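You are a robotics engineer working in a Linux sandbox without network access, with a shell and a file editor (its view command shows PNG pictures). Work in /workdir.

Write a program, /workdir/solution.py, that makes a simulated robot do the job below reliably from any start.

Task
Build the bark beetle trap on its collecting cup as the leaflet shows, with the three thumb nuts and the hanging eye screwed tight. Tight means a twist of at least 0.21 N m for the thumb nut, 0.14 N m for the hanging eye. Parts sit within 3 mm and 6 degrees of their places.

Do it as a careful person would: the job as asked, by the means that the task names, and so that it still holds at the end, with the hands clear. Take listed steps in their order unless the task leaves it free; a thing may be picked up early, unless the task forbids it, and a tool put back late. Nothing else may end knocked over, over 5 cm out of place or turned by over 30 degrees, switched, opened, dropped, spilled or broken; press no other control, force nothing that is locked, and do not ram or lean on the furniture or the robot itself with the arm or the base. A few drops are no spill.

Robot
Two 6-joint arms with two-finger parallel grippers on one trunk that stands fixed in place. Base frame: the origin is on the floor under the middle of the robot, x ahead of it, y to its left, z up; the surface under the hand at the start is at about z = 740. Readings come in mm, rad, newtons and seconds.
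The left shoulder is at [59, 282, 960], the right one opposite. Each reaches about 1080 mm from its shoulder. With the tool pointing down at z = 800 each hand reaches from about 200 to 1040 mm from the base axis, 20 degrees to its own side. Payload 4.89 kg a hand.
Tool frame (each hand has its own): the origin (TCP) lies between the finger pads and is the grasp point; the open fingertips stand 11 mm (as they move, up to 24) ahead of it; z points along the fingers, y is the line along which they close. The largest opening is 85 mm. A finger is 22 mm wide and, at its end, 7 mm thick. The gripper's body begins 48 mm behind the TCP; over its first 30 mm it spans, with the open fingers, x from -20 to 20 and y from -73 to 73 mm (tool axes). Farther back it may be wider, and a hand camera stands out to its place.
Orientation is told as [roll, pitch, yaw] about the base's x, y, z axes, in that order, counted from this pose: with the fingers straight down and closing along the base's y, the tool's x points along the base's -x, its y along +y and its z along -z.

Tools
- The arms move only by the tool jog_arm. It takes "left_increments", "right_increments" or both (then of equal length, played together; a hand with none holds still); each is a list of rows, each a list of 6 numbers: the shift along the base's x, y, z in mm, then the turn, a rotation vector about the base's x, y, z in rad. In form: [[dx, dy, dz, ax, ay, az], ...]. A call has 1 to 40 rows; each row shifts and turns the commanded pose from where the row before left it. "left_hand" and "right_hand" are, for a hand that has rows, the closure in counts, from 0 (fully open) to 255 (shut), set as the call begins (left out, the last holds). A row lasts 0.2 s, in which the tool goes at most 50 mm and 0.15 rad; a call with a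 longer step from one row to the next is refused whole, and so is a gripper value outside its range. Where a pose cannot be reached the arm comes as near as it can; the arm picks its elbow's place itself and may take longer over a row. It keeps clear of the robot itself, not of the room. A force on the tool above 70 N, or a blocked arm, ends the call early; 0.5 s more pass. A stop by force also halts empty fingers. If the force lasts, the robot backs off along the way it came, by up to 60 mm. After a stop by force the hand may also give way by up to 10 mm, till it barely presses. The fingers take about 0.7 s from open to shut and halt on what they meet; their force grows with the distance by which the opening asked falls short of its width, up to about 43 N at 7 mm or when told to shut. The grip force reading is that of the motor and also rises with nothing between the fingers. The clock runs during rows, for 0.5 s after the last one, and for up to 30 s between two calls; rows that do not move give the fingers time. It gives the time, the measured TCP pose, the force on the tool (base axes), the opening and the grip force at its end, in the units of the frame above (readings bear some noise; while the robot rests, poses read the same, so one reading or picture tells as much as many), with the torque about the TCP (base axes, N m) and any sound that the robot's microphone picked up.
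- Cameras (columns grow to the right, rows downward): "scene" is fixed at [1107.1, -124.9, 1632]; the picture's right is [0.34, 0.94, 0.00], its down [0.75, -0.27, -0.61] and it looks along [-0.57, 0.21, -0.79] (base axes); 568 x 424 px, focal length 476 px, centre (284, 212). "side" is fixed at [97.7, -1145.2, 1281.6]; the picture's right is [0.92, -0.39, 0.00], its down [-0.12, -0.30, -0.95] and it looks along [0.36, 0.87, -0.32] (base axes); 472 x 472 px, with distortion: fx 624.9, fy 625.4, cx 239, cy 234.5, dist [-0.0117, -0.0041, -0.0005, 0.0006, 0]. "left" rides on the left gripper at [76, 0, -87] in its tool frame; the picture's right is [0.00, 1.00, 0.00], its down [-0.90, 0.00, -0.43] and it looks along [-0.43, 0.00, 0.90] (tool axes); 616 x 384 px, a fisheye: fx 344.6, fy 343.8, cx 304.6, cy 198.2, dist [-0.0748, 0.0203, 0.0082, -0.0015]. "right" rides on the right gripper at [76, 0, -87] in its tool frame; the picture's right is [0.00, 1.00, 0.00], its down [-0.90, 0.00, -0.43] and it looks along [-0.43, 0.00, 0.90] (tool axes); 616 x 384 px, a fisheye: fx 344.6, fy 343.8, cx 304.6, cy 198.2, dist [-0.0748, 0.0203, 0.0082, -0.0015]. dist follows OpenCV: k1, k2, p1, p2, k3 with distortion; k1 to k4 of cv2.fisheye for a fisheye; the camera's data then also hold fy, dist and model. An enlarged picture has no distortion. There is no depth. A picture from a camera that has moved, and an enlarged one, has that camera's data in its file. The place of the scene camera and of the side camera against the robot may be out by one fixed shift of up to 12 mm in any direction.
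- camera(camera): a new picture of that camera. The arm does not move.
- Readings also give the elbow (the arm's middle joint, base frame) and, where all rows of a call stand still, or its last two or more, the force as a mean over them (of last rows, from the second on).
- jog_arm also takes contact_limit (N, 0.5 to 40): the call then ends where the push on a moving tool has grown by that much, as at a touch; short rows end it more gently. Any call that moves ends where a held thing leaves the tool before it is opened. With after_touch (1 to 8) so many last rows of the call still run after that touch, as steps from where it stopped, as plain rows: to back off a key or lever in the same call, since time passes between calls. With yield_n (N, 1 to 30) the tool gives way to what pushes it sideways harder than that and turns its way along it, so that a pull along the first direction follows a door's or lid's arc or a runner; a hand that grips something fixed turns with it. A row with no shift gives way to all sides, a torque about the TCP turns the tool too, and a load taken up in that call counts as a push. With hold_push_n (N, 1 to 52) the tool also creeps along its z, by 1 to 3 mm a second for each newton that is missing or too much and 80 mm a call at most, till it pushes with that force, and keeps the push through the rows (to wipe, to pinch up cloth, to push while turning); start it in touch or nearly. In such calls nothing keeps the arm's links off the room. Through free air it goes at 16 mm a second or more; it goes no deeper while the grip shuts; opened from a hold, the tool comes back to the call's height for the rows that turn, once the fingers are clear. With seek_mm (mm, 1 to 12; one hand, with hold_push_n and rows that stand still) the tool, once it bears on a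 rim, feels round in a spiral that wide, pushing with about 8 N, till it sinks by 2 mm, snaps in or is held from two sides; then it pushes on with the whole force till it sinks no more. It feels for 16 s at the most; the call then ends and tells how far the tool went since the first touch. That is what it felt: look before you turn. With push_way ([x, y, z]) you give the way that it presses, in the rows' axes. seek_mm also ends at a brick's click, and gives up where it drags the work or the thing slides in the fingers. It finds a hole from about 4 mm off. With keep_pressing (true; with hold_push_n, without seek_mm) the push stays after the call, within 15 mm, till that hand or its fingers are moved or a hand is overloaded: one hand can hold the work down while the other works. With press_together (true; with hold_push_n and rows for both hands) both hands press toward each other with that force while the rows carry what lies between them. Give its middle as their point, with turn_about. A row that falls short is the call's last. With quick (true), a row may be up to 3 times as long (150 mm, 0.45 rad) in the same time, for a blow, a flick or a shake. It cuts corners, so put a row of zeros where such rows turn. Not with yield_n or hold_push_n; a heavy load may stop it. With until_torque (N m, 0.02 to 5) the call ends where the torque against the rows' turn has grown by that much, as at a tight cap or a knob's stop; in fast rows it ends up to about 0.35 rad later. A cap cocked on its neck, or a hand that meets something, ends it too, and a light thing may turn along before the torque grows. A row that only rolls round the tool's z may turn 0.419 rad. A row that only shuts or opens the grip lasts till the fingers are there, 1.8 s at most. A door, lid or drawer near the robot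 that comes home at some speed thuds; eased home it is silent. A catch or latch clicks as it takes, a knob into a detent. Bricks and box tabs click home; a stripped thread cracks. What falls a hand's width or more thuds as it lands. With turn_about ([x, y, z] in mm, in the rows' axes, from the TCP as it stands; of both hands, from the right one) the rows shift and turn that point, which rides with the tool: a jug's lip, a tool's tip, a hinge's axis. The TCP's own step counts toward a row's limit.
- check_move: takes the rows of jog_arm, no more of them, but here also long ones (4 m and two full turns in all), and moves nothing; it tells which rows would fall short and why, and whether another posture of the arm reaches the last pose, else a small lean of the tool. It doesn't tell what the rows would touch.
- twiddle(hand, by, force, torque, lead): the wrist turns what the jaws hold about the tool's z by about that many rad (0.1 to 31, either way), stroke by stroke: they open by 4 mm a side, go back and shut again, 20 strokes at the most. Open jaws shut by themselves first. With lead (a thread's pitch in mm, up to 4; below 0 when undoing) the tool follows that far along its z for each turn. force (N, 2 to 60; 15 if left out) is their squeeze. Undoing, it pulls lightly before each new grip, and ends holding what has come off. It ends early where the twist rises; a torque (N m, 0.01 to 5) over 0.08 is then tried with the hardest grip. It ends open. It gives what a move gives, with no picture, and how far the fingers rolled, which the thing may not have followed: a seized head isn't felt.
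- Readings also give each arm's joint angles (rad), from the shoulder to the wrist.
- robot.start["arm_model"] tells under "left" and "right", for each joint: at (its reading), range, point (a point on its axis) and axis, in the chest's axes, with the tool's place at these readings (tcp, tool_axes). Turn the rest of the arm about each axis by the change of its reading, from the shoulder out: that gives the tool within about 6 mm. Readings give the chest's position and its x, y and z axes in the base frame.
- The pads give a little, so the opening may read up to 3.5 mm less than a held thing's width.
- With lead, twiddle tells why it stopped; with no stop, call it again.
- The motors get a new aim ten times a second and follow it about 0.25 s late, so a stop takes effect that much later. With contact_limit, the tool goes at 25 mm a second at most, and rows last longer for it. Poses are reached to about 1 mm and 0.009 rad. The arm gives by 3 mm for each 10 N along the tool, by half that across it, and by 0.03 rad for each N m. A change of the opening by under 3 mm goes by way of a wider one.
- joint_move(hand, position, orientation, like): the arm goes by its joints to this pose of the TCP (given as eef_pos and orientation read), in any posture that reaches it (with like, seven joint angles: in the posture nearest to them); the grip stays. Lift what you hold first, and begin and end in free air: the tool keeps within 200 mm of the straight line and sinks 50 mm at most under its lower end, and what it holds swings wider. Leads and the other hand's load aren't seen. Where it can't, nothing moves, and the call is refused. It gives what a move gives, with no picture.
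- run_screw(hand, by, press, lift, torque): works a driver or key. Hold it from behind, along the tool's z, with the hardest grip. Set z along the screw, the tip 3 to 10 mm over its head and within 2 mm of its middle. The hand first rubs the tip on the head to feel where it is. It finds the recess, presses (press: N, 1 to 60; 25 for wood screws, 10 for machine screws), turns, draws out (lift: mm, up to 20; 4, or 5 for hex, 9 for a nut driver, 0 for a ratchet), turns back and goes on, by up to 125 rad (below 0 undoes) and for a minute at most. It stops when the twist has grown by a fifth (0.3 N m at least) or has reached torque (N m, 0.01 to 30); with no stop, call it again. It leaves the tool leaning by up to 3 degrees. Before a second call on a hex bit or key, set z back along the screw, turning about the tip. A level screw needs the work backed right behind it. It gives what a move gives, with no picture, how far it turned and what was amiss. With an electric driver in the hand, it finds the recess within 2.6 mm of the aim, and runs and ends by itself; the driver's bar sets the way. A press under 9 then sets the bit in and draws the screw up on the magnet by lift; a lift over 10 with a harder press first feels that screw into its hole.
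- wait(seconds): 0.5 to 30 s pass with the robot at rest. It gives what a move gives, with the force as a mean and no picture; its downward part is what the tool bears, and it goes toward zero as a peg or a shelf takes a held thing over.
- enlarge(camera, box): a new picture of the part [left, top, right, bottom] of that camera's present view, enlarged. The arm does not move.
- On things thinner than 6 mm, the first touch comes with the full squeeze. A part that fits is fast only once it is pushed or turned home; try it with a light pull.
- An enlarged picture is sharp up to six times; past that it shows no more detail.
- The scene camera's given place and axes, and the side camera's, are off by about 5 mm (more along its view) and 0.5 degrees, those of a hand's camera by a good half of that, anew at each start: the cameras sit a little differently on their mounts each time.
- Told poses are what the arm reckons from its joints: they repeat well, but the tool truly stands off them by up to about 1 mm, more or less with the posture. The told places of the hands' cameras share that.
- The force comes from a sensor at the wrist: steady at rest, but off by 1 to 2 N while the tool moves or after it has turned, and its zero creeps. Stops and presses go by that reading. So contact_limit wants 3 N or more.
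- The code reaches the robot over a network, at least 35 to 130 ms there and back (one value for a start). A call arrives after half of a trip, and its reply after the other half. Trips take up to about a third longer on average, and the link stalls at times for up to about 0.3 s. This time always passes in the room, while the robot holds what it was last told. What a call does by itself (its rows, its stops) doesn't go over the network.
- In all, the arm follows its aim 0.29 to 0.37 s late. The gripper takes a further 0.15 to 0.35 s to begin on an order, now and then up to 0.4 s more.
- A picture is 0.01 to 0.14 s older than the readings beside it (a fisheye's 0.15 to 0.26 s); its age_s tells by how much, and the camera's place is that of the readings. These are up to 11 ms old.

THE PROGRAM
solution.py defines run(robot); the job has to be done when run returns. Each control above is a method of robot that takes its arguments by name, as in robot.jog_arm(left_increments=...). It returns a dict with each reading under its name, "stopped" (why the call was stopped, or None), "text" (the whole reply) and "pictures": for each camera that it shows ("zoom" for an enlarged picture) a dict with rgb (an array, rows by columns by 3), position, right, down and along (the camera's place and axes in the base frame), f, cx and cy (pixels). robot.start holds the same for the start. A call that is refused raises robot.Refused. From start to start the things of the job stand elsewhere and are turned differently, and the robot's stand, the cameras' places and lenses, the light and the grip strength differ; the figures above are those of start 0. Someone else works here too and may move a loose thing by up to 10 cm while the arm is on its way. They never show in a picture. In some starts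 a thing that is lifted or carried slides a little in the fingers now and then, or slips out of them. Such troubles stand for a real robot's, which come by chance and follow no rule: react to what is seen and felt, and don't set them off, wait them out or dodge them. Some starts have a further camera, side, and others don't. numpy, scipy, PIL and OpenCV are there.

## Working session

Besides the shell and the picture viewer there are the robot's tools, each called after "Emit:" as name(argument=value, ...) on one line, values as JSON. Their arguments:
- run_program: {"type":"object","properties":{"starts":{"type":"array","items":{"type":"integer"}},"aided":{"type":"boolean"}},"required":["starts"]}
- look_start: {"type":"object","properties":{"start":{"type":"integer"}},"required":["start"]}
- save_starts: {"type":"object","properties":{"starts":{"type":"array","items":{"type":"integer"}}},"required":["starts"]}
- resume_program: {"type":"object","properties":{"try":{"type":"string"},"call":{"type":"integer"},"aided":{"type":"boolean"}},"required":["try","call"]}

Start 0 reads:
time: 0.0
left_eef_pos: [636.4, 283.6, 1055.7]
left_orientation: [0.001, 0.002, -0.002]
left_ft_force: [0.0, 0.0, 0.0]
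left_moment: [0.0, 0.0, 0.0]
left_opening: 85.2
left_grasp_force: 0.1
left_joint angles: [0.005, 0.222, 0.0, 1.546, 1.766, 1.573, 0.002]
left_elbow: [153.0, 413.0, 1374.9]
right_eef_pos: [554.9, -317.7, 1020.7]
right_orientation: [0.0, 0.0, 0.002]
right_ft_force: [0.0, 0.0, 0.0]
right_moment: [0.0, 0.0, 0.0]
right_opening: 85.2
right_grasp_force: 0.0
right_joint angles: [-0.065, 0.035, 0.0, 1.854, 1.888, 1.571, -0.066]
right_elbow: [74.8, -414.0, 1385.1]
chest position: [-0.0, -0.0, 960.0]
chest axes: [[1.0, 0.0, 0.0], [0.0, 1.0, 0.0], [0.0, 0.0, 1.0]]
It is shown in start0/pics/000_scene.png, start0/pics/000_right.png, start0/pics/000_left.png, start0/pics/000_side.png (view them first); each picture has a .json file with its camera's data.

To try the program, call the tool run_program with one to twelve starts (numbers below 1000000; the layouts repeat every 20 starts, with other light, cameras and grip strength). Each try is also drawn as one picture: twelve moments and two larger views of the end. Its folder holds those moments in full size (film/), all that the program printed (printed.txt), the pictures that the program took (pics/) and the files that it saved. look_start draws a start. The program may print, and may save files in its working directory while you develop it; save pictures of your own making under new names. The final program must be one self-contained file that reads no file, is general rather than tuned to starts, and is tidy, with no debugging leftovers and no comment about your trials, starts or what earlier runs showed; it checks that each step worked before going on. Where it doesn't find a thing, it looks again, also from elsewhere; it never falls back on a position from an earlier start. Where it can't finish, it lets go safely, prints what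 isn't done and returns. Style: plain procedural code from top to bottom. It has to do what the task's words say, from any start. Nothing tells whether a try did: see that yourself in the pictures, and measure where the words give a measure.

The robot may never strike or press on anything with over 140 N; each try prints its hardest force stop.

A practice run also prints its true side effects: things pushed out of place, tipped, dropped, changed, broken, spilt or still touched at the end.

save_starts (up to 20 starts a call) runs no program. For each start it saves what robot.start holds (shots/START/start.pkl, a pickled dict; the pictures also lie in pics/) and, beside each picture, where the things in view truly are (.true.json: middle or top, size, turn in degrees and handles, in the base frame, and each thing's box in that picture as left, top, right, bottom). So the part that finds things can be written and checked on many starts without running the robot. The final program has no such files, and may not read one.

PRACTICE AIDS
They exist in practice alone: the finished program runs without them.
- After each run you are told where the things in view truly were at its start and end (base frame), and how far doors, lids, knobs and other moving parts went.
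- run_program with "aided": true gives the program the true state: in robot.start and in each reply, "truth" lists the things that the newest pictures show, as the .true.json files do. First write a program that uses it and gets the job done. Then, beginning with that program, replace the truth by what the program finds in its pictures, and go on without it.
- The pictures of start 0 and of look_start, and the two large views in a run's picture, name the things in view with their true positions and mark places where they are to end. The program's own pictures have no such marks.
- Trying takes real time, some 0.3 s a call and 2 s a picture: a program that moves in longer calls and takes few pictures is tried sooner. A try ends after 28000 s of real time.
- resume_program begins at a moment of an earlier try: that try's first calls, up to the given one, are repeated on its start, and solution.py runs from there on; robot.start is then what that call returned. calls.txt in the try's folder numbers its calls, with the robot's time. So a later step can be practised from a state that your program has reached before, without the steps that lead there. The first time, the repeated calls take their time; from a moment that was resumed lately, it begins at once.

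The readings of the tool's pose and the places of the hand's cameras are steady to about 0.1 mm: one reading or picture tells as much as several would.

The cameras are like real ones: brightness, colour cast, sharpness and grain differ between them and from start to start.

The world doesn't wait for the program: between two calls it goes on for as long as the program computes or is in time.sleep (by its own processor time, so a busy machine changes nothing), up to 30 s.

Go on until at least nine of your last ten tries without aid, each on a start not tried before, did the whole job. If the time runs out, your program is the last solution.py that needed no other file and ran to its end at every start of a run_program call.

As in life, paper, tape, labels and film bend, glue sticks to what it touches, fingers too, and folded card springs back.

```bash
cd /workdir && ls -laR . | head -50 && cat start0/pics/*.json && nproc && free -g && python3 -c "import cv2,scipy,numpy;print(cv2.__version__,scipy.__version__,numpy.__version__)"
```

```text
.:
total 16
drwxr-xr-x  4 agent agent 4096 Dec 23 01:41 .
drwxr-xr-x 22 root  root  4096 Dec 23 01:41 ..
drwxr-xr-x  2 agent agent 4096 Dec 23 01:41 pics
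drwxr-xr-x  3 agent agent 4096 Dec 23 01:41 start0

./pics:
total 8
drwxr-xr-x 2 agent agent 4096 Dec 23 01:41 .
drwxr-xr-x 4 agent agent 4096 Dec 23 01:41 ..

./start0:
total 12
drwxr-xr-x 3 agent agent 4096 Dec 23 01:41 .
drwxr-xr-x 4 agent agent 4096 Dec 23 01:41 ..
drwxr-xr-x 2 agent agent 4096 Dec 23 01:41 pics

./start0/pics:
total 1420
drwxr-xr-x 2 agent agent   4096 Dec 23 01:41 .
drwxr-xr-x 3 agent agent   4096 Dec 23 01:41 ..
-rw-r--r-- 1 agent agent    270 Jan  1  1970 000_left.json
-rw-r--r-- 1 agent agent 354346 Jan  1  1970 000_left.png
-rw-r--r-- 1 agent agent    266 Jan  1  1970 000_right.json
-rw-r--r-- 1 agent agent 342060 Jan  1  1970 000_right.png
-rw-r--r-- 1 agent agent    196 Jan  1  1970 000_scene.json
-rw-r--r-- 1 agent agent 405591 Jan  1  1970 000_scene.png
-rw-r--r-- 1 agent agent    276 Jan  1  1970 000_side.json
-rw-r--r-- 1 agent agent 317458 Jan  1  1970 000_side.png
{"position": [559.7, 283.4, 1142.8], "right": [0.0014, 1.0, 0.0013], "down": [0.9034, -0.0018, 0.4288], "along": [0.4288, 0.0006, -0.9034], "f": 344.6, "cx": 304.6, "cy": 198.2, "fy": 343.8, "dist": [-0.0748, 0.0203, 0.0082, -0.0015], "model": "fisheye", "age_s": 0.199}{"position": [478.0, -317.8, 1107.4], "right": [-0.002, 1.0, -0.0], "down": [0.9023, 0.0018, 0.431], "along": [0.431, 0.0007, -0.9023], "f": 344.6, "cx": 304.6, "cy": 198.2, "fy": 343.8, "dist": [-0.0748, 0.0203, 0.0082, -0.0015], "model": "fisheye", "age_s": 0.237}{"position": [1107.1, -124.9, 1632.0], "right": [0.338, 0.9411, 0.0], "down": [0.7468, -0.2682, -0.6086], "along": [-0.5727, 0.2057, -0.7935], "f": 475.8, "cx": 284.0, "cy": 212.0, "age_s": 0.093}{"position": [97.7, -1145.2, 1281.6], "right": [0.9228, -0.3852, 0.0], "down": [-0.1244, -0.2981, -0.9464], "along": [0.3645, 0.8734, -0.323], "f": 624.9, "cx":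 239.0, "cy": 234.5, "fy": 625.4, "dist": [-0.0117, -0.0041, -0.0005, 0.0006, 0], "model": "radial", "age_s": 0.079}2
               total        used        free      shared  buff/cache   available
Mem:               3           0           3           0           0           3
Swap:              0           0           0
4.12.0 1.16.1 2.3.5
```

View /workdir/start0/pics/000_scene.png

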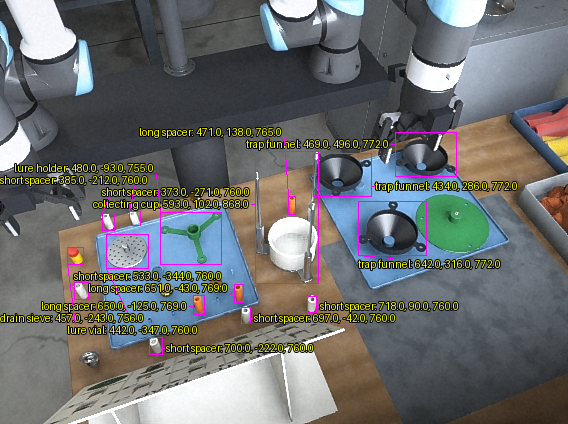

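View /workdir/start0/pics/000_right.png

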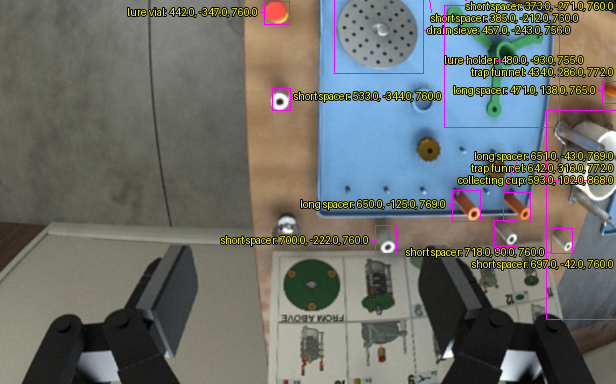

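View /workdir/start0/pics/000_left.png

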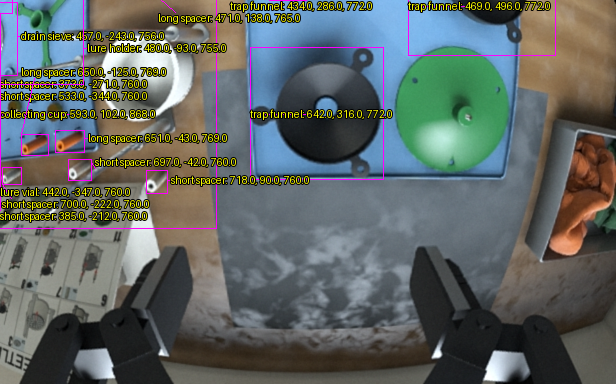

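View /workdir/start0/pics/000_side.png

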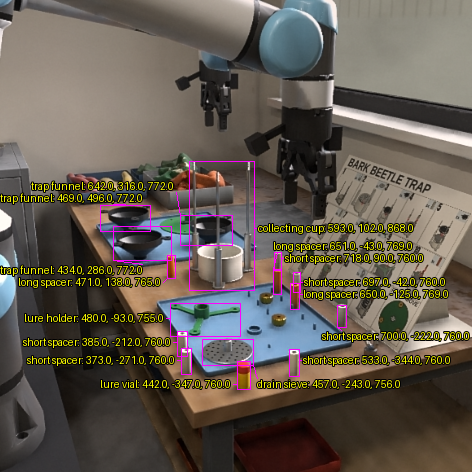

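Emit:
save_starts(starts=[0,1,2,3,4,5,6,7,8,9,10,11,12,13,14,15,16,17,18,19])

```text
shots/0: start.pkl, pics/000_scene.true.json, pics/000_right.true.json, pics/000_left.true.json, pics/000_side.true.json
shots/1: start.pkl, pics/000_scene.true.json, pics/000_right.true.json, pics/000_left.true.json, pics/000_side.true.json
shots/2: start.pkl, pics/000_scene.true.json, pics/000_right.true.json, pics/000_left.true.json, pics/000_side.true.json
shots/3: start.pkl, pics/000_scene.true.json, pics/000_right.true.json, pics/000_left.true.json, pics/000_side.true.json
shots/4: start.pkl, pics/000_scene.true.json, pics/000_right.true.json, pics/000_left.true.json, pics/000_side.true.json
shots/5: start.pkl, pics/000_scene.true.json, pics/000_right.true.json, pics/000_left.true.json, pics/000_side.true.json
shots/6: start.pkl, pics/000_scene.true.json, pics/000_right.true.json, pics/000_left.true.json, pics/000_side.true.json
shots/7: start.pkl, pics/000_scene.true.json, pics/000_right.true.json, pics/000_left.true.json, pics/000_side.true.json
shots/8: start.pkl, pics/000_scene.true.json, pics/000_right.true.json, pics/000_left.true.json, pics/000_side.true.json
shots/9: start.pkl, pics/000_scene.true.json, pics/000_right.true.json, pics/000_left.true.json, pics/000_side.true.json
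shots/10: start.pkl, pics/000_scene.true.json, pics/000_right.true.json, pics/000_left.true.json, pics/000_side.true.json
shots/11: start.pkl, pics/000_scene.true.json, pics/000_right.true.json, pics/000_left.true.json, pics/000_side.true.json
shots/12: start.pkl, pics/000_scene.true.json, pics/000_right.true.json, pics/000_left.true.json, pics/000_side.true.json
shots/13: start.pkl, pics/000_scene.true.json, pics/000_right.true.json, pics/000_left.true.json, pics/000_side.true.json
shots/14: start.pkl, pics/000_scene.true.json, pics/000_right.true.json, pics/000_left.true.json, pics/000_side.true.json
shots/15: start.pkl, pics/000_scene.true.json, pics/000_right.true.json, pics/000_left.true.json, pics/000_side.true.json
shots/16: start.pkl, pics/000_scene.true.json, pics/000_right.true.json, pics/000_left.true.json, pics/000_side.true.json
shots/17: start.pkl, pics/000_scene.true.json, pics/000_right.true.json, pics/000_left.true.json, pics/000_side.true.json
shots/18: start.pkl, pics/000_scene.true.json, pics/000_right.true.json, pics/000_left.true.json, pics/000_side.true.json
shots/19: start.pkl, pics/000_scene.true.json, pics/000_right.true.json, pics/000_left.true.json, pics/000_side.true.json
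```

```bash
cd /workdir && ls shots/0 shots/0/pics; cat shots/0/pics/000_scene.true.json; echo; python3 -c "
import pickle
s=pickle.load(open('shots/0/start.pkl','rb'))
for k,v in s.items():
    if k=='pictures':
        for c,p in v.items(): print(c,{a:(b if a!='rgb' else b.shape) for a,b in p.items()})
    else: print(k,v)
"
```

```text
shots/0:
pics
start.pkl

shots/0/pics:
000_left.json
000_left.png
000_left.true.json
000_right.json
000_right.png
000_right.true.json
000_scene.json
000_scene.png
000_scene.true.json
000_side.json
000_side.png
000_side.true.json
{"time_s": 0.0, "things": [{"name": "collecting cup", "centre": [593.0, 102.0, 868.0], "size": [151.0, 135.0, 257.0], "yaw": -85.0, "tilt": 0, "foot_top_z": [740.0, 997.0], "box": [255, 151, 318, 283]}, {"name": "trap funnel", "centre": [469.0, 496.0, 772.0], "size": [142.0, 136.0, 56.0], "yaw": -59.0, "tilt": 0, "foot_top_z": [744.0, 800.0], "box": [395, 132, 456, 176]}, {"name": "trap funnel", "centre": [434.0, 286.0, 772.0], "size": [142.0, 136.0, 56.0], "yaw": -1.0, "tilt": 0, "foot_top_z": [744.0, 800.0], "box": [313, 153, 371, 196]}, {"name": "trap funnel", "centre": [642.0, 316.0, 772.0], "size": [142.0, 136.0, 56.0], "yaw": -59.0, "tilt": 0, "foot_top_z": [744.0, 800.0], "box": [358, 201, 426, 255]}, {"name": "short spacer", "centre": [373.0, -271.0, 760.0], "size": [16.0, 16.0, 40.0], "yaw": -12.0, "tilt": 0, "foot_top_z": [740.0, 780.0], "box": [102, 213, 114, 230]}, {"name": "short spacer", "centre": [533.0, -344.0, 760.0], "size": [16.0, 16.0, 40.0], "yaw": -145.0, "tilt": 0, "foot_top_z": [740.0, 780.0], "box": [74, 282, 88, 299]}, {"name": "short spacer", "centre": [700.0, -222.0, 760.0], "size": [16.0, 16.0, 40.0], "yaw": 40.0, "tilt": 0, "foot_top_z": [740.0, 780.0], "box": [149, 337, 162, 354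]}, {"name": "short spacer", "centre": [718.0, 90.0, 760.0], "size": [16.0, 16.0, 40.0], "yaw": -171.0, "tilt": 0, "foot_top_z": [740.0, 780.0], "box": [307, 296, 316, 312]}, {"name": "short spacer", "centre": [385.0, -212.0, 760.0], "size": [16.0, 16.0, 40.0], "yaw": -143.0, "tilt": 0, "foot_top_z": [740.0, 780.0], "box": [129, 211, 140, 225]}, {"name": "short spacer", "centre": [697.0, -42.0, 760.0], "size": [16.0, 16.0, 40.0], "yaw": 12.0, "tilt": 0, "foot_top_z": [740.0, 780.0], "box": [241, 307, 250, 323]}, {"name": "long spacer", "centre": [650.0, -125.0, 769.0], "size": [16.0, 16.0, 50.0], "yaw": 139.0, "tilt": 0, "foot_top_z": [744.0, 794.0], "box": [193, 295, 204, 314]}, {"name": "long spacer", "centre": [471.0, 138.0, 765.0], "size": [16.0, 16.0, 50.0], "yaw": -16.0, "tilt": 0, "foot_top_z": [740.0, 790.0], "box": [288, 196, 295, 214]}, {"name": "long spacer", "centre": [651.0, -43.0, 769.0], "size": [16.0, 16.0, 50.0], "yaw": 111.0, "tilt": 0, "foot_top_z": [744.0, 794.0], "box": [234, 284, 243, 302]}, {"name": "drain sieve", "centre": [457.0, -243.0, 756.0], "size": [88.0, 88.0, 24.0], "yaw": -90.0, "tilt": 0, "foot_top_z": [744.0, 768.0], "box": [106, 234, 148, 268]}, {"name": "lure holder", "centre": [480.0, -93.0, 755.0], "size": [142.0, 126.0, 22.0], "yaw": -90.0, "tilt": 0, "foot_top_z": [744.0, 766.0], "box": [160, 212, 221, 264]}, {"name": "lure vial", "centre": [442.0, -347.0, 760.0], "size": [20.0, 20.0, 40.0], "yaw": -11.0, "tilt": 0, "foot_top_z": [740.0, 780.0], "box": [67, 247, 83, 264]}]}
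stopped None
text time: 0.0
left_eef_pos: [636.4, 283.6, 1055.7]
left_orientation: [0.001, 0.002, -0.002]
left_ft_force: [0.0, 0.0, 0.0]
left_moment: [0.0, 0.0, 0.0]
left_opening: 85.2
left_grasp_force: 0.1
left_joint angles: [0.005, 0.222, 0.0, 1.546, 1.766, 1.573, 0.002]
left_elbow: [153.0, 413.0, 1374.9]
right_eef_pos: [554.9, -317.7, 1020.7]
right_orientation: [0.0, 0.0, 0.002]
right_ft_force: [0.0, 0.0, 0.0]
right_moment: [0.0, 0.0, 0.0]
right_opening: 85.2
right_grasp_force: 0.0
right_joint angles: [-0.065, 0.035, 0.0, 1.854, 1.888, 1.571, -0.066]
right_elbow: [74.8, -414.0, 1385.1]
chest position: [-0.0, -0.0, 960.0]
chest axes: [[1.0, 0.0, 0.0], [0.0, 1.0, 0.0], [0.0, 0.0, 1.0]]
time 0.0
left_eef_pos [636.4, 283.6, 1055.7]
left_orientation [0.001, 0.002, -0.002]
left_ft_force [0.0, 0.0, 0.0]
left_moment [0.0, 0.0, 0.0]
left_opening 85.2
left_grasp_force 0.1
left_joint angles [0.005, 0.222, 0.0, 1.546, 1.766, 1.573, 0.002]
left_elbow [153.0, 413.0, 1374.9]
right_eef_pos [554.9, -317.7, 1020.7]
right_orientation [0.0, 0.0, 0.002]
right_ft_force [0.0, 0.0, 0.0]
right_moment [0.0, 0.0, 0.0]
right_opening 85.2
right_grasp_force 0.0
right_joint angles [-0.065, 0.035, 0.0, 1.854, 1.888, 1.571, -0.066]
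right_elbow [74.8, -414.0, 1385.1]
chest position [-0.0, -0.0, 960.0]
chest axes [[1.0, 0.0, 0.0], [0.0, 1.0, 0.0], [0.0, 0.0, 1.0]]
scene {'position': array([1107.1, -124.9, 1632. ]), 'right': array([0.338 , 0.9411, 0.    ]), 'down': array([ 0.7468, -0.2682, -0.6086]), 'along': array([-0.5727,  0.2057, -0.7935]), 'f': 475.8, 'cx': 284.0, 'cy': 212.0, 'age_s': 0.093, 'rgb': (424, 568, 3)}
right {'position': array([ 478. , -317.8, 1107.4]), 'right': array([-0.002,  1.   , -0.   ]), 'down': array([0.9023, 0.0018, 0.431 ]), 'along': array([ 4.310e-01,  7.000e-04, -9.023e-01]), 'f': 344.6, 'cx': 304.6, 'cy': 198.2, 'fy': 343.8, 'dist': array([-0.0748,  0.0203,  0.0082, -0.0015]), 'model': 'fisheye', 'age_s': 0.237, 'rgb': (384, 616, 3)}
left {'position': array([ 559.7,  283.4, 1142.8]), 'right': array([0.0014, 1.    , 0.0013]), 'down': array([ 0.9034, -0.0018,  0.4288]), 'along': array([ 4.288e-01,  6.000e-04, -9.034e-01]), 'f': 344.6, 'cx': 304.6, 'cy': 198.2, 'fy': 343.8, 'dist': array([-0.0748,  0.0203,  0.0082, -0.0015]), 'model': 'fisheye', 'age_s': 0.199, 'rgb': (384, 616, 3)}
side {'position': array([   97.7, -1145.2,  1281.6]), 'right': array([ 0.9228, -0.3852,  0.    ]), 'down': array([-0.1244, -0.2981, -0.9464]), 'along': array([ 0.3645,  0.8734, -0.323 ]), 'f': 624.9, 'cx': 239.0, 'cy': 234.5, 'fy': 625.4, 'dist': array([-0.0117, -0.0041, -0.0005,  0.0006,  0.    ]), 'model': 'radial', 'age_s': 0.079, 'rgb': (472, 472, 3)}
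arm_model {'left': {'at': [0.00454, 0.22096, 0.0, 1.54636, 1.7654, 1.57184, 0.00262], 'range': [[-2.96706, 2.96706], [-1.65806, 1.95477], [0.0, 0.0], [0.03491, 2.86234], [-1.15192, 4.76475], [-2.96706, 2.96706], [-3.05433, 3.05433]], 'point': [[60.0, 420.0, 0.0], [59.4, 282.0, 0.0], [59.4, 282.0, 0.0], [153.1, 412.6, 414.7], [537.6, 410.9, 338.1], [537.0, 283.9, 338.1], [636.8, 283.5, 237.9]], 'axis': [[0.0, 0.0, -1.0], [0.0045, 1.0, 0.0], [0.0, 0.0, 0.0], [0.0045, 1.0, 0.0], [-0.0045, -1.0, 0.0], [1.0, -0.0045, -0.002], [0.002, -0.0011, 1.0]], 'slides': [False, False, False, False, False, False, False], 'tcp': [636.5, 283.7, 95.8], 'tool_axes': [[-1.0, 0.0019, 0.002], [0.0019, 1.0, 0.0011], [-0.002, 0.0011, -1.0]]}, 'right': {'at': [-0.0644, 0.03438, 0.0, 1.85284, 1.88792, 1.57115, -0.0658], 'range': [[-2.96706, 2.96706], [-1.65806, 1.95477], [0.0, 0.0], [0.03491, 2.86234], [-1.15192, 4.76475], [-2.96706, 2.96706], [-3.05433, 3.05433]], 'point': [[60.0, -420.0, 0.0], [68.9, -282.3, 0.0], [68.9, -282.3, 0.0], [75.0, -414.0, 424.7], [446.8, -437.9, 302.8], [455.0, -311.2, 302.8], [554.8, -317.6, 202.9]], 'axis': [[0.0, 0.0, 1.0], [0.0643, 0.9979, 0.0], [0.0, 0.0, 0.0], [0.0643, 0.9979, 0.0], [-0.0643, -0.9979, 0.0], [-0.9979, 0.0643, -0.0007], [0.0007, -0.0003, -1.0]], 'slides': [False, False, False, False, False, False, False], 'tcp': [554.9, -317.7, 60.8], 'tool_axes': [[-1.0, -0.0015, -0.0007], [-0.0015, 1.0, -0.0003], [0.0007, -0.0003, -1.0]]}}
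```

```bash
cd /workdir && mkdir -p w && cat > w/m.py <<'E'
import pickle,numpy as np,cv2
for g in range(4):
    ims=[]
    for i in range(g*6,min(20,g*6+6)):
        s=pickle.load(open(f'shots/{i}/start.pkl','rb'))
        im=s['pictures']['scene']['rgb'][:,:,::-1].copy()
        print(i,im.shape,s['pictures']['scene']['position'],s['pictures']['scene']['f'],list(s['pictures']),s['left_eef_pos'],s['right_eef_pos'],s['pictures']['left']['f'],s['pictures']['left']['rgb'].shape, s['pictures']['left'].get('model'), s['chest position'] if 'chest position' in s else None)
        im=cv2.resize(im,(568,424))
        cv2.putText(im,str(i),(5,25),0,0.8,(0,255,255),2)
        ims.append(im)
    while len(ims)<6: ims.append(ims[0]*0)
    cv2.imwrite(f'w/sc{g}.png',np.vstack([np.hstack(ims[:3]),np.hstack(ims[3:])]))
E
python3 w/m.py
```

```text
0 (424, 568, 3) [1107.1 -124.9 1632. ] 475.8 ['scene', 'right', 'left', 'side'] [636.4, 283.6, 1055.7] [554.9, -317.7, 1020.7] 344.6 (384, 616, 3) fisheye [-0.0, -0.0, 960.0]
1 (424, 568, 3) [ 985.7 -394.  1715.2] 397.2 ['scene', 'right', 'left', 'side'] [599.4, 265.9, 1098.2] [572.3, -226.0, 1016.8] 344.6 (384, 616, 3) fisheye [0.1, 0.0, 959.8]
2 (424, 568, 3) [1203.5 -594.7 1430.5] 438.6 ['scene', 'right', 'left', 'side'] [624.0, 297.8, 1040.8] [654.4, -302.1, 1029.9] 344.6 (384, 616, 3) fisheye [-0.0, -0.0, 960.0]
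3 (424, 568, 3) [ 149.5  755.6 1506.3] 455.1 ['scene', 'right', 'left', 'side'] [557.8, 52.6, 1057.6] [465.9, -369.4, 1012.1] 344.6 (384, 616, 3) fisheye [0.1, 0.1, 959.8]
4 (424, 568, 3) [ 985.9 -597.6 1583.1] 367.4 ['scene', 'right', 'left', 'side'] [545.4, 130.2, 1049.6] [636.8, -384.0, 1114.6] 344.6 (384, 616, 3) fisheye [0.2, 0.0, 959.9]
5 (424, 568, 3) [1122.6 -389.7 1693.6] 439.2 ['scene', 'right', 'left', 'side'] [562.8, 187.0, 1103.9] [592.8, -378.6, 1038.3] 344.6 (384, 616, 3) fisheye [-0.0, 0.1, 960.1]
6 (424, 568, 3) [1114.7  503.  1579.9] 448.4 ['scene', 'right', 'left', 'side'] [532.2, 175.7, 1090.1] [514.9, -221.4, 1061.0] 344.6 (384, 616, 3) fisheye [-0.2, -0.0, 960.0]
7 (424, 568, 3) [1005.4  386.2 1708.1] 466.2 ['scene', 'right', 'left', 'side'] [537.5, 160.8, 1045.0] [635.2, -400.8, 1098.6] 344.6 (384, 616, 3) fisheye [0.1, 0.1, 959.9]
8 (424, 568, 3) [ 872.3 -621.3 1631.4] 377.4 ['scene', 'right', 'left', 'side'] [624.6, 234.1, 1057.2] [509.7, -233.2, 1098.0] 344.6 (384, 616, 3) fisheye [0.0, 0.1, 960.0]
9 (424, 568, 3) [ 402.3 -639.  1579.4] 406.7 ['scene', 'right', 'left', 'side'] [517.2, 216.6, 1072.1] [528.9, -186.8, 1105.6] 344.6 (384, 616, 3) fisheye [0.0, -0.1, 959.9]
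10 (424, 568, 3) [ 971.4  700.3 1537.9] 507.5 ['scene', 'right', 'left', 'side'] [542.4, 142.0, 1022.2] [691.0, -382.9, 1035.0] 344.6 (384, 616, 3) fisheye [-0.0, 0.0, 960.1]
11 (424, 568, 3) [  53.9  779.5 1442.3] 468.8 ['scene', 'right', 'left', 'side'] [619.9, 185.3, 1070.1] [603.2, -319.3, 1017.1] 344.6 (384, 616, 3) fisheye [0.1, -0.2, 960.0]
12 (424, 568, 3) [1058.6  562.7 1567. ] 458.3 ['scene', 'right', 'left', 'side'] [554.1, 84.5, 1028.9] [642.2, -407.6, 1031.3] 344.6 (384, 616, 3) fisheye [0.1, -0.1, 960.0]
13 (424, 568, 3) [1088.9 -530.4 1500.1] 443.0 ['scene', 'right', 'left', 'side'] [522.1, 203.7, 1036.5] [526.9, -289.4, 1106.6] 344.6 (384, 616, 3) fisheye [-0.0, -0.1, 960.1]
14 (424, 568, 3) [1242.6  639.1 1489.1] 489.1 ['scene', 'right', 'left', 'side'] [553.1, 289.4, 1098.2] [627.3, -255.2, 1067.1] 344.6 (384, 616, 3) fisheye [-0.1, 0.0, 960.0]
15 (424, 568, 3) [1103.3 -124.3 1708.6] 428.5 ['scene', 'right', 'left', 'side'] [542.6, 140.3, 1017.2] [607.7, -275.5, 1092.4] 344.6 (384, 616, 3) fisheye [0.0, -0.2, 959.9]
16 (424, 568, 3) [ 329.5  796.4 1536.5] 422.6 ['scene', 'right', 'left', 'side'] [596.8, 132.1, 1100.9] [597.0, -264.8, 1035.8] 344.6 (384, 616, 3) fisheye [-0.0, 0.0, 959.9]
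17 (424, 568, 3) [1152.3  511.6 2013.9] 582.5 ['scene', 'right', 'left', 'side'] [604.2, 282.4, 1113.0] [627.7, -279.8, 1043.0] 344.6 (384, 616, 3) fisheye [0.0, -0.1, 960.0]
18 (424, 568, 3) [1114.6  324.  1662.8] 456.2 ['scene', 'right', 'left', 'side'] [547.4, 122.1, 1086.5] [640.1, -357.2, 1095.7] 344.6 (384, 616, 3) fisheye [-0.1, 0.0, 959.8]
19 (424, 568, 3) [  69.8 -416.6 1756.9] 556.2 ['scene', 'right', 'left', 'side'] [608.4, 158.5, 1034.4] [599.6, -392.5, 1106.9] 344.6 (384, 616, 3) fisheye [-0.0, 0.1, 960.0]
```

View /workdir/w/sc0.png

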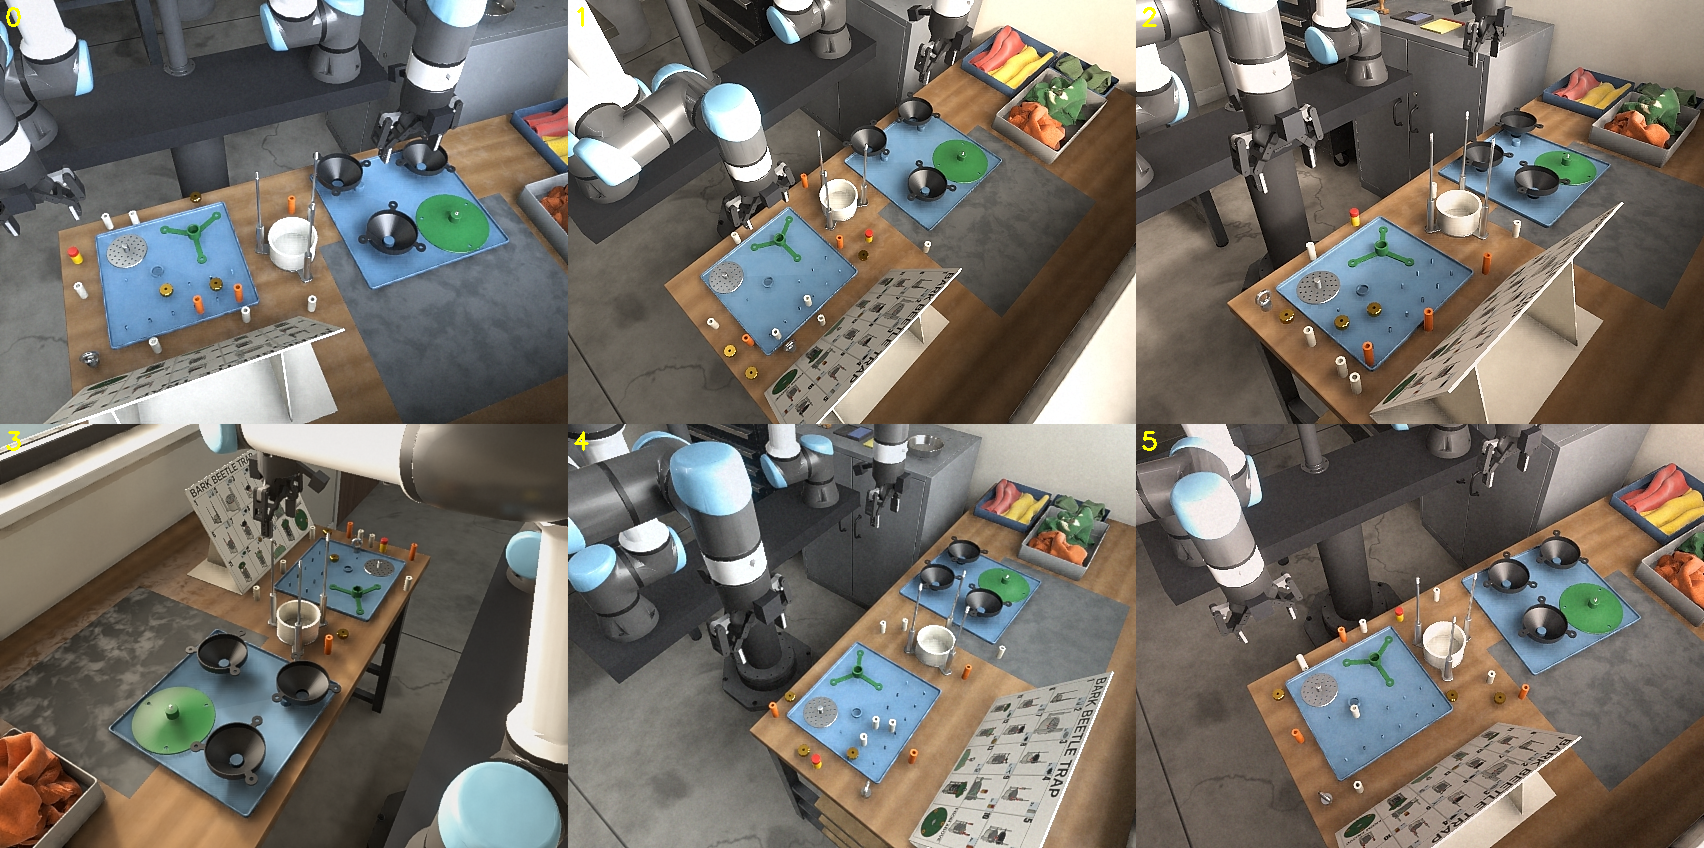

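View /workdir/w/sc1.png

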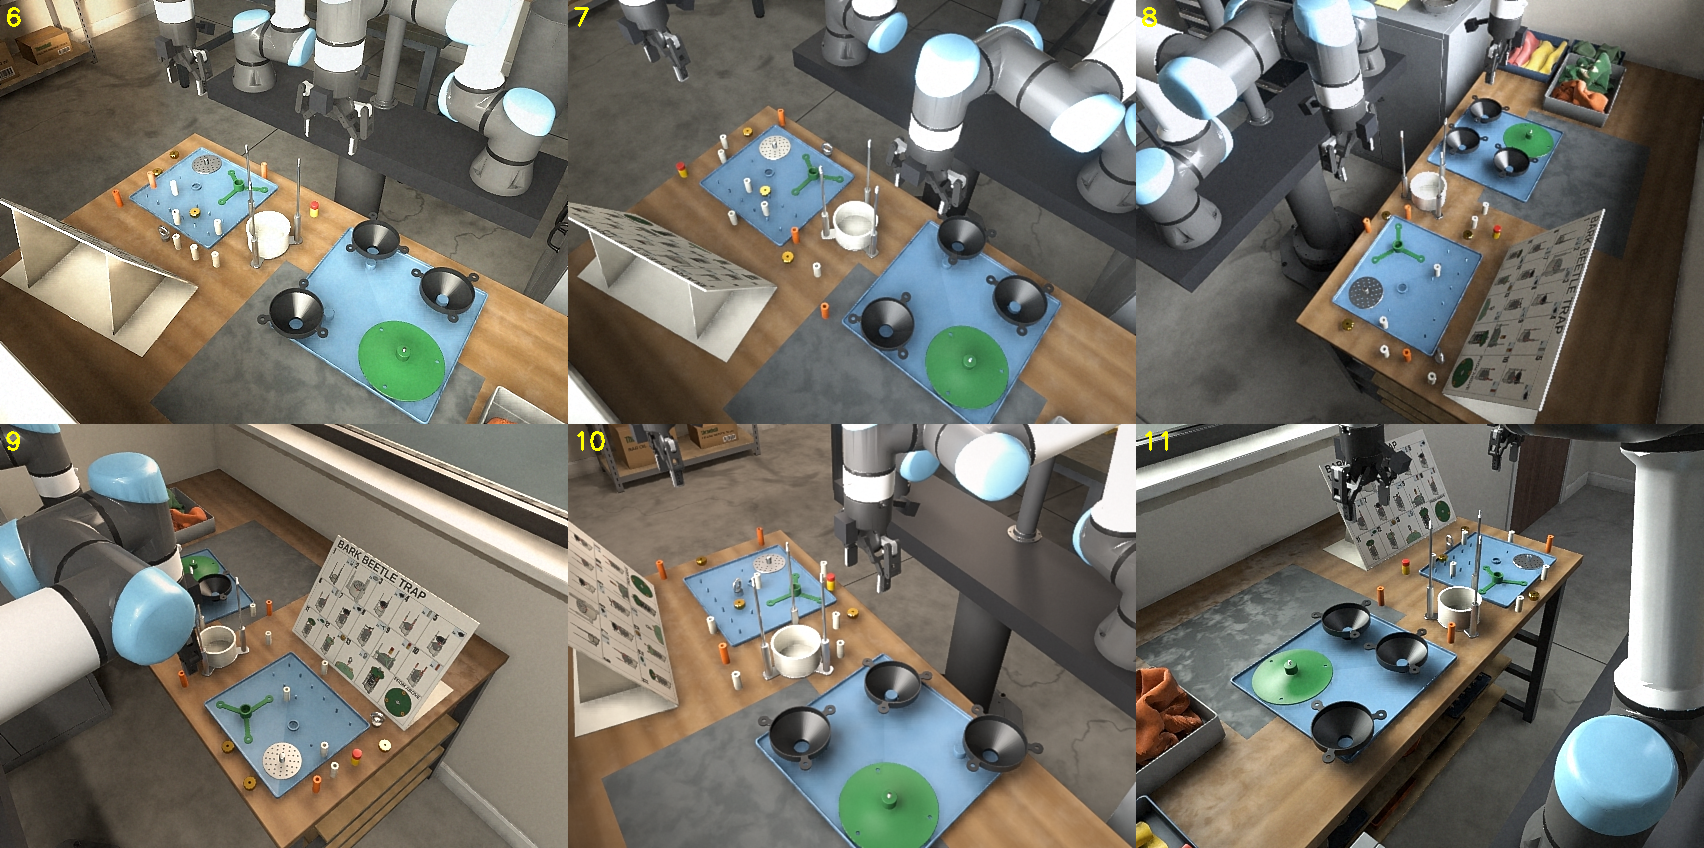

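View /workdir/w/sc2.png

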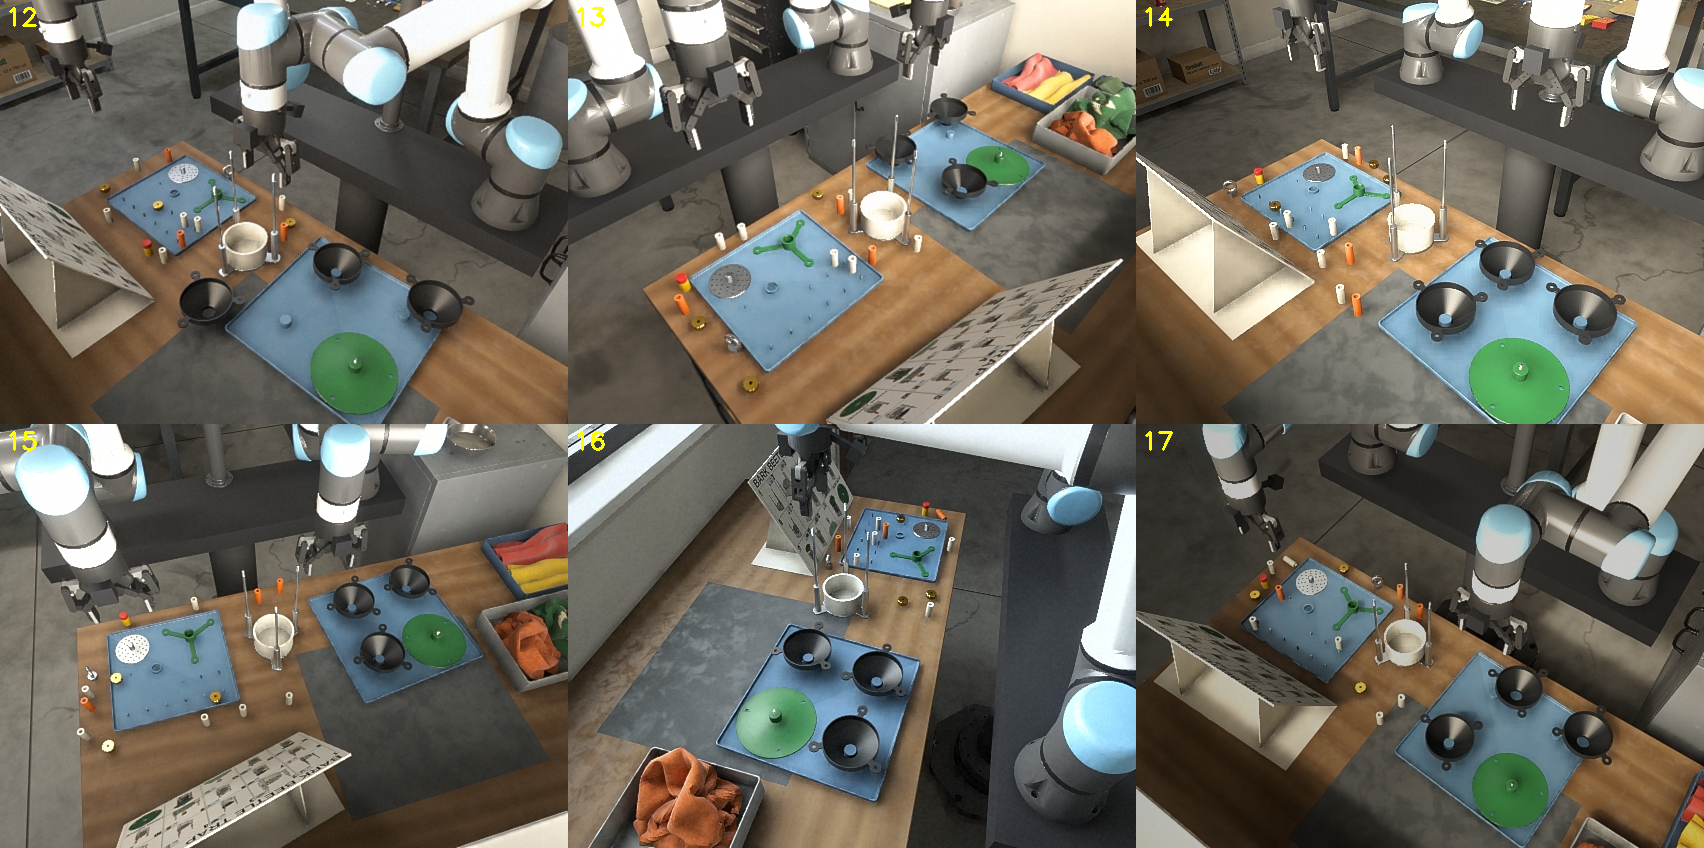

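```bash
cd /workdir && cat > w/t.py <<'E'
import json,glob,numpy as np
import matplotlib
E
python3 w/t.py; cat > w/t.py <<'E'
import json,glob,numpy as np
allt={}
for i in range(20):
    T={}
    for f in glob.glob(f'shots/{i}/pics/*.true.json'):
        for t in json.load(open(f))['things']:
            T[(t['name'],tuple(t['centre']))]=t
    allt[i]=list(T.values())
    s=f'{i}: n={len(T)} '
    for t in allt[i]:
        if t['name'] in('collecting cup','drain sieve','lure holder','trap funnel') or t['tilt']>1 or t['name'] not in ('short spacer','long spacer','lure vial'):
            s+=f"{t['name'].split()[-1]}{[int(x) for x in t['centre']]}y{t['yaw']:.0f}"+(f"TILT{t['tilt']}" if t['tilt'] else '')+' '
    print(s)
json.dump(allt,open('w/allt.json','w'))
P=np.array([t['centre'] for i in allt for t in allt[i] if 'spacer' in t['name'] or 'vial' in t['name']])
print(P.min(0),P.max(0))
print({(t['name'],tuple(t['size'])) for i in allt for t in allt[i]})
print({(t['name'],tuple(t['foot_top_z'])) for i in allt for t in allt[i]})
E
python3 w/t.py; pip list 2>/dev/null
```

```text
0: n=16 cup[593, 102, 868]y-85 funnel[469, 496, 772]y-59 funnel[434, 286, 772]y-1 funnel[642, 316, 772]y-59 sieve[457, -243, 756]y-90 holder[480, -93, 755]y-90 
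1: n=16 cup[527, 1, 868]y85 funnel[470, 403, 772]y54 funnel[455, 192, 772]y151 funnel[697, 212, 772]y-60 sieve[495, -358, 756]y-136 holder[530, -193, 755]y-90 
2: n=16 cup[763, 54, 868]y-89 funnel[649, 501, 772]y-85 funnel[673, 283, 772]y-61 funnel[843, 270, 772]y-61 sieve[657, -293, 756]y-90 holder[699, -132, 755]y-78 
3: n=16 cup[548, 10, 868]y-91 funnel[467, 395, 772]y-62 funnel[414, 185, 772]y101 funnel[630, 205, 772]y-62 sieve[457, -343, 756]y-90 holder[481, -193, 755]y-90 
4: n=16 cup[791, 64, 868]y-1 funnel[685, 467, 772]y-63 funnel[675, 295, 772]y-63 funnel[844, 275, 772]y-63 sieve[657, -293, 756]y-90 holder[681, -143, 755]y-90 
5: n=16 cup[681, -19, 868]y3 funnel[634, 405, 772]y-65 funnel[620, 233, 772]y-65 funnel[788, 209, 772]y-65 spacer[518, -345, 747]y87TILT90 sieve[607, -343, 756]y-90 holder[631, -193, 755]y-90 
6: n=16 cup[583, 49, 868]y-76 funnel[490, 460, 772]y-59 funnel[442, 276, 772]y5 funnel[715, 245, 772]y-7 sieve[442, -287, 756]y-81 holder[481, -143, 755]y-90 
7: n=16 cup[531, 17, 868]y-15 funnel[472, 401, 772]y-60 funnel[403, 206, 772]y165 funnel[667, 211, 772]y93 sieve[457, -343, 756]y-90 holder[481, -193, 755]y-90 
8: n=16 cup[555, 18, 868]y-9 funnel[576, 406, 772]y-62 funnel[569, 234, 772]y-62 funnel[738, 217, 772]y-62 sieve[557, -343, 756]y-90 holder[580, -193, 755]y-90 
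9: n=16 cup[729, 59, 868]y-118 funnel[693, 475, 772]y-66 funnel[674, 303, 772]y-66 funnel[841, 275, 772]y-66 sieve[657, -293, 756]y-90 holder[680, -143, 755]y-90 
10: n=16 cup[641, 10, 868]y-89 funnel[476, 424, 772]y-78 funnel[536, 220, 772]y-52 funnel[721, 208, 772]y97 sieve[507, -343, 756]y-90 holder[530, -193, 755]y-90 
11: n=16 cup[524, -18, 868]y-178 funnel[474, 451, 772]y25 funnel[532, 226, 772]y-60 funnel[702, 216, 772]y-60 sieve[507, -343, 756]y-90 holder[529, -183, 755]y-5 
12: n=16 cup[573, 14, 868]y-88 funnel[416, 438, 772]y44 funnel[480, 222, 772]y-58 funnel[741, 75, 768]y-82 sieve[457, -343, 756]y-90 holder[481, -193, 755]y-90 
13: n=16 cup[626, 8, 868]y-90 funnel[450, 438, 772]y171 funnel[485, 193, 772]y-104 funnel[686, 229, 772]y-59 sieve[507, -343, 756]y-90 holder[530, -193, 755]y-90 
14: n=16 cup[663, 72, 868]y-79 funnel[637, 478, 772]y-63 funnel[628, 306, 772]y-63 funnel[797, 286, 772]y-63 sieve[621, -292, 756]y-145 holder[631, -143, 755]y-90 
15: n=16 cup[529, 31, 868]y21 funnel[483, 429, 772]y-53 funnel[504, 257, 772]y-53 funnel[673, 268, 772]y-53 sieve[457, -343, 756]y-90 holder[481, -193, 755]y-90 
16: n=16 cup[573, 24, 868]y-170 funnel[447, 450, 772]y-64 funnel[435, 278, 772]y-64 funnel[604, 255, 772]y-64 spacer[374, -437, 747]y-145TILT90 sieve[407, -343, 756]y-90 holder[431, -193, 755]y-90 
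17: n=16 cup[533, 57, 868]y1 funnel[492, 525, 772]y91 funnel[490, 328, 772]y-175 funnel[698, 281, 772]y-63 spacer[488, -388, 747]y-4TILT90 sieve[507, -293, 756]y-90 holder[531, -143, 755]y-90 
18: n=16 cup[639, 57, 868]y86 funnel[444, 497, 772]y76 funnel[398, 274, 772]y137 funnel[641, 259, 772]y-61 sieve[457, -293, 756]y-90 holder[481, -143, 755]y-90 
19: n=16 cup[637, 16, 868]y-92 funnel[498, 456, 772]y-64 funnel[531, 229, 772]y-63 funnel[701, 210, 772]y-63 sieve[507, -343, 756]y-90 holder[531, -193, 755]y-90 
[ 325. -467.  747.] [947. 148. 769.]
{('trap funnel', (142.0, 136.0, 56.0)), ('short spacer', (16.0, 16.0, 40.0)), ('drain sieve', (88.0, 88.0, 24.0)), ('long spacer', (16.0, 16.0, 50.0)), ('lure holder', (142.0, 126.0, 22.0)), ('collecting cup', (151.0, 135.0, 257.0)), ('lure vial', (20.0, 20.0, 40.0))}
{('trap funnel', (740.0, 796.0)), ('trap funnel', (744.0, 800.0)), ('lure vial', (740.0, 780.0)), ('short spacer', (740.0, 780.0)), ('lure holder', (744.0, 766.0)), ('short spacer', (744.0, 784.0)), ('long spacer', (737.0, 758.0)), ('drain sieve', (744.0, 768.0)), ('collecting cup', (740.0, 997.0)), ('long spacer', (740.0, 790.0)), ('long spacer', (744.0, 794.0)), ('short spacer', (737.0, 758.0))}Traceback (most recent call last):
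  File "/workdir/w/t.py", line 2, in <module>
    import matplotlib
ModuleNotFoundError: No module named 'matplotlib'
```

```bash
cd /workdir && cat > solution.py <<'E'
import numpy as np, pickle
from scipy.spatial.transform import Rotation as Rot
R0=np.diag([-1.,1,-1])
def pose(r,h):
    return np.array(r[h+'_eef_pos']), Rot.from_euler('xyz',r[h+'_orientation']).as_matrix()@R0
def run(robot):
    S={'r':robot.start}
    print([ (t['name'],t['centre']) for t in robot.start.get('truth',[])] if isinstance(robot.start.get('truth'),list) else robot.start.get('truth'))
    def go(h,p,rpy):
        p0,Ra=pose(S['r'],h)
        Rb=Rot.from_euler('xyz',rpy).as_matrix()@R0
        w=Rot.from_matrix(Rb@Ra.T).as_rotvec(); d=np.array(p)-p0
        n=int(max(np.linalg.norm(d)/45,np.linalg.norm(w)/0.14))+1
        S['r']=robot.jog_arm(**{h+'_increments':[list(np.r_[d,w]/n)]*n+[[0]*6]*2})
        print(S['r']['text'][:1500],list(S['r']['pictures']))
    go('right',[620,-150,1050],[0,-0.6,0])
    r=robot.camera(camera='right')
    print(r['text'])
    for b in ([100,20,516,280],[150,40,330,160],[290,40,470,160],[150,130,330,250],[290,130,470,250]):
        r=robot.enlarge(camera='right',box=b)
        print({k:(v if k!='rgb' else v.shape) for k,v in r['pictures']['zoom'].items()})
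    print(r['text'])
E
```

```text
(no output)
```

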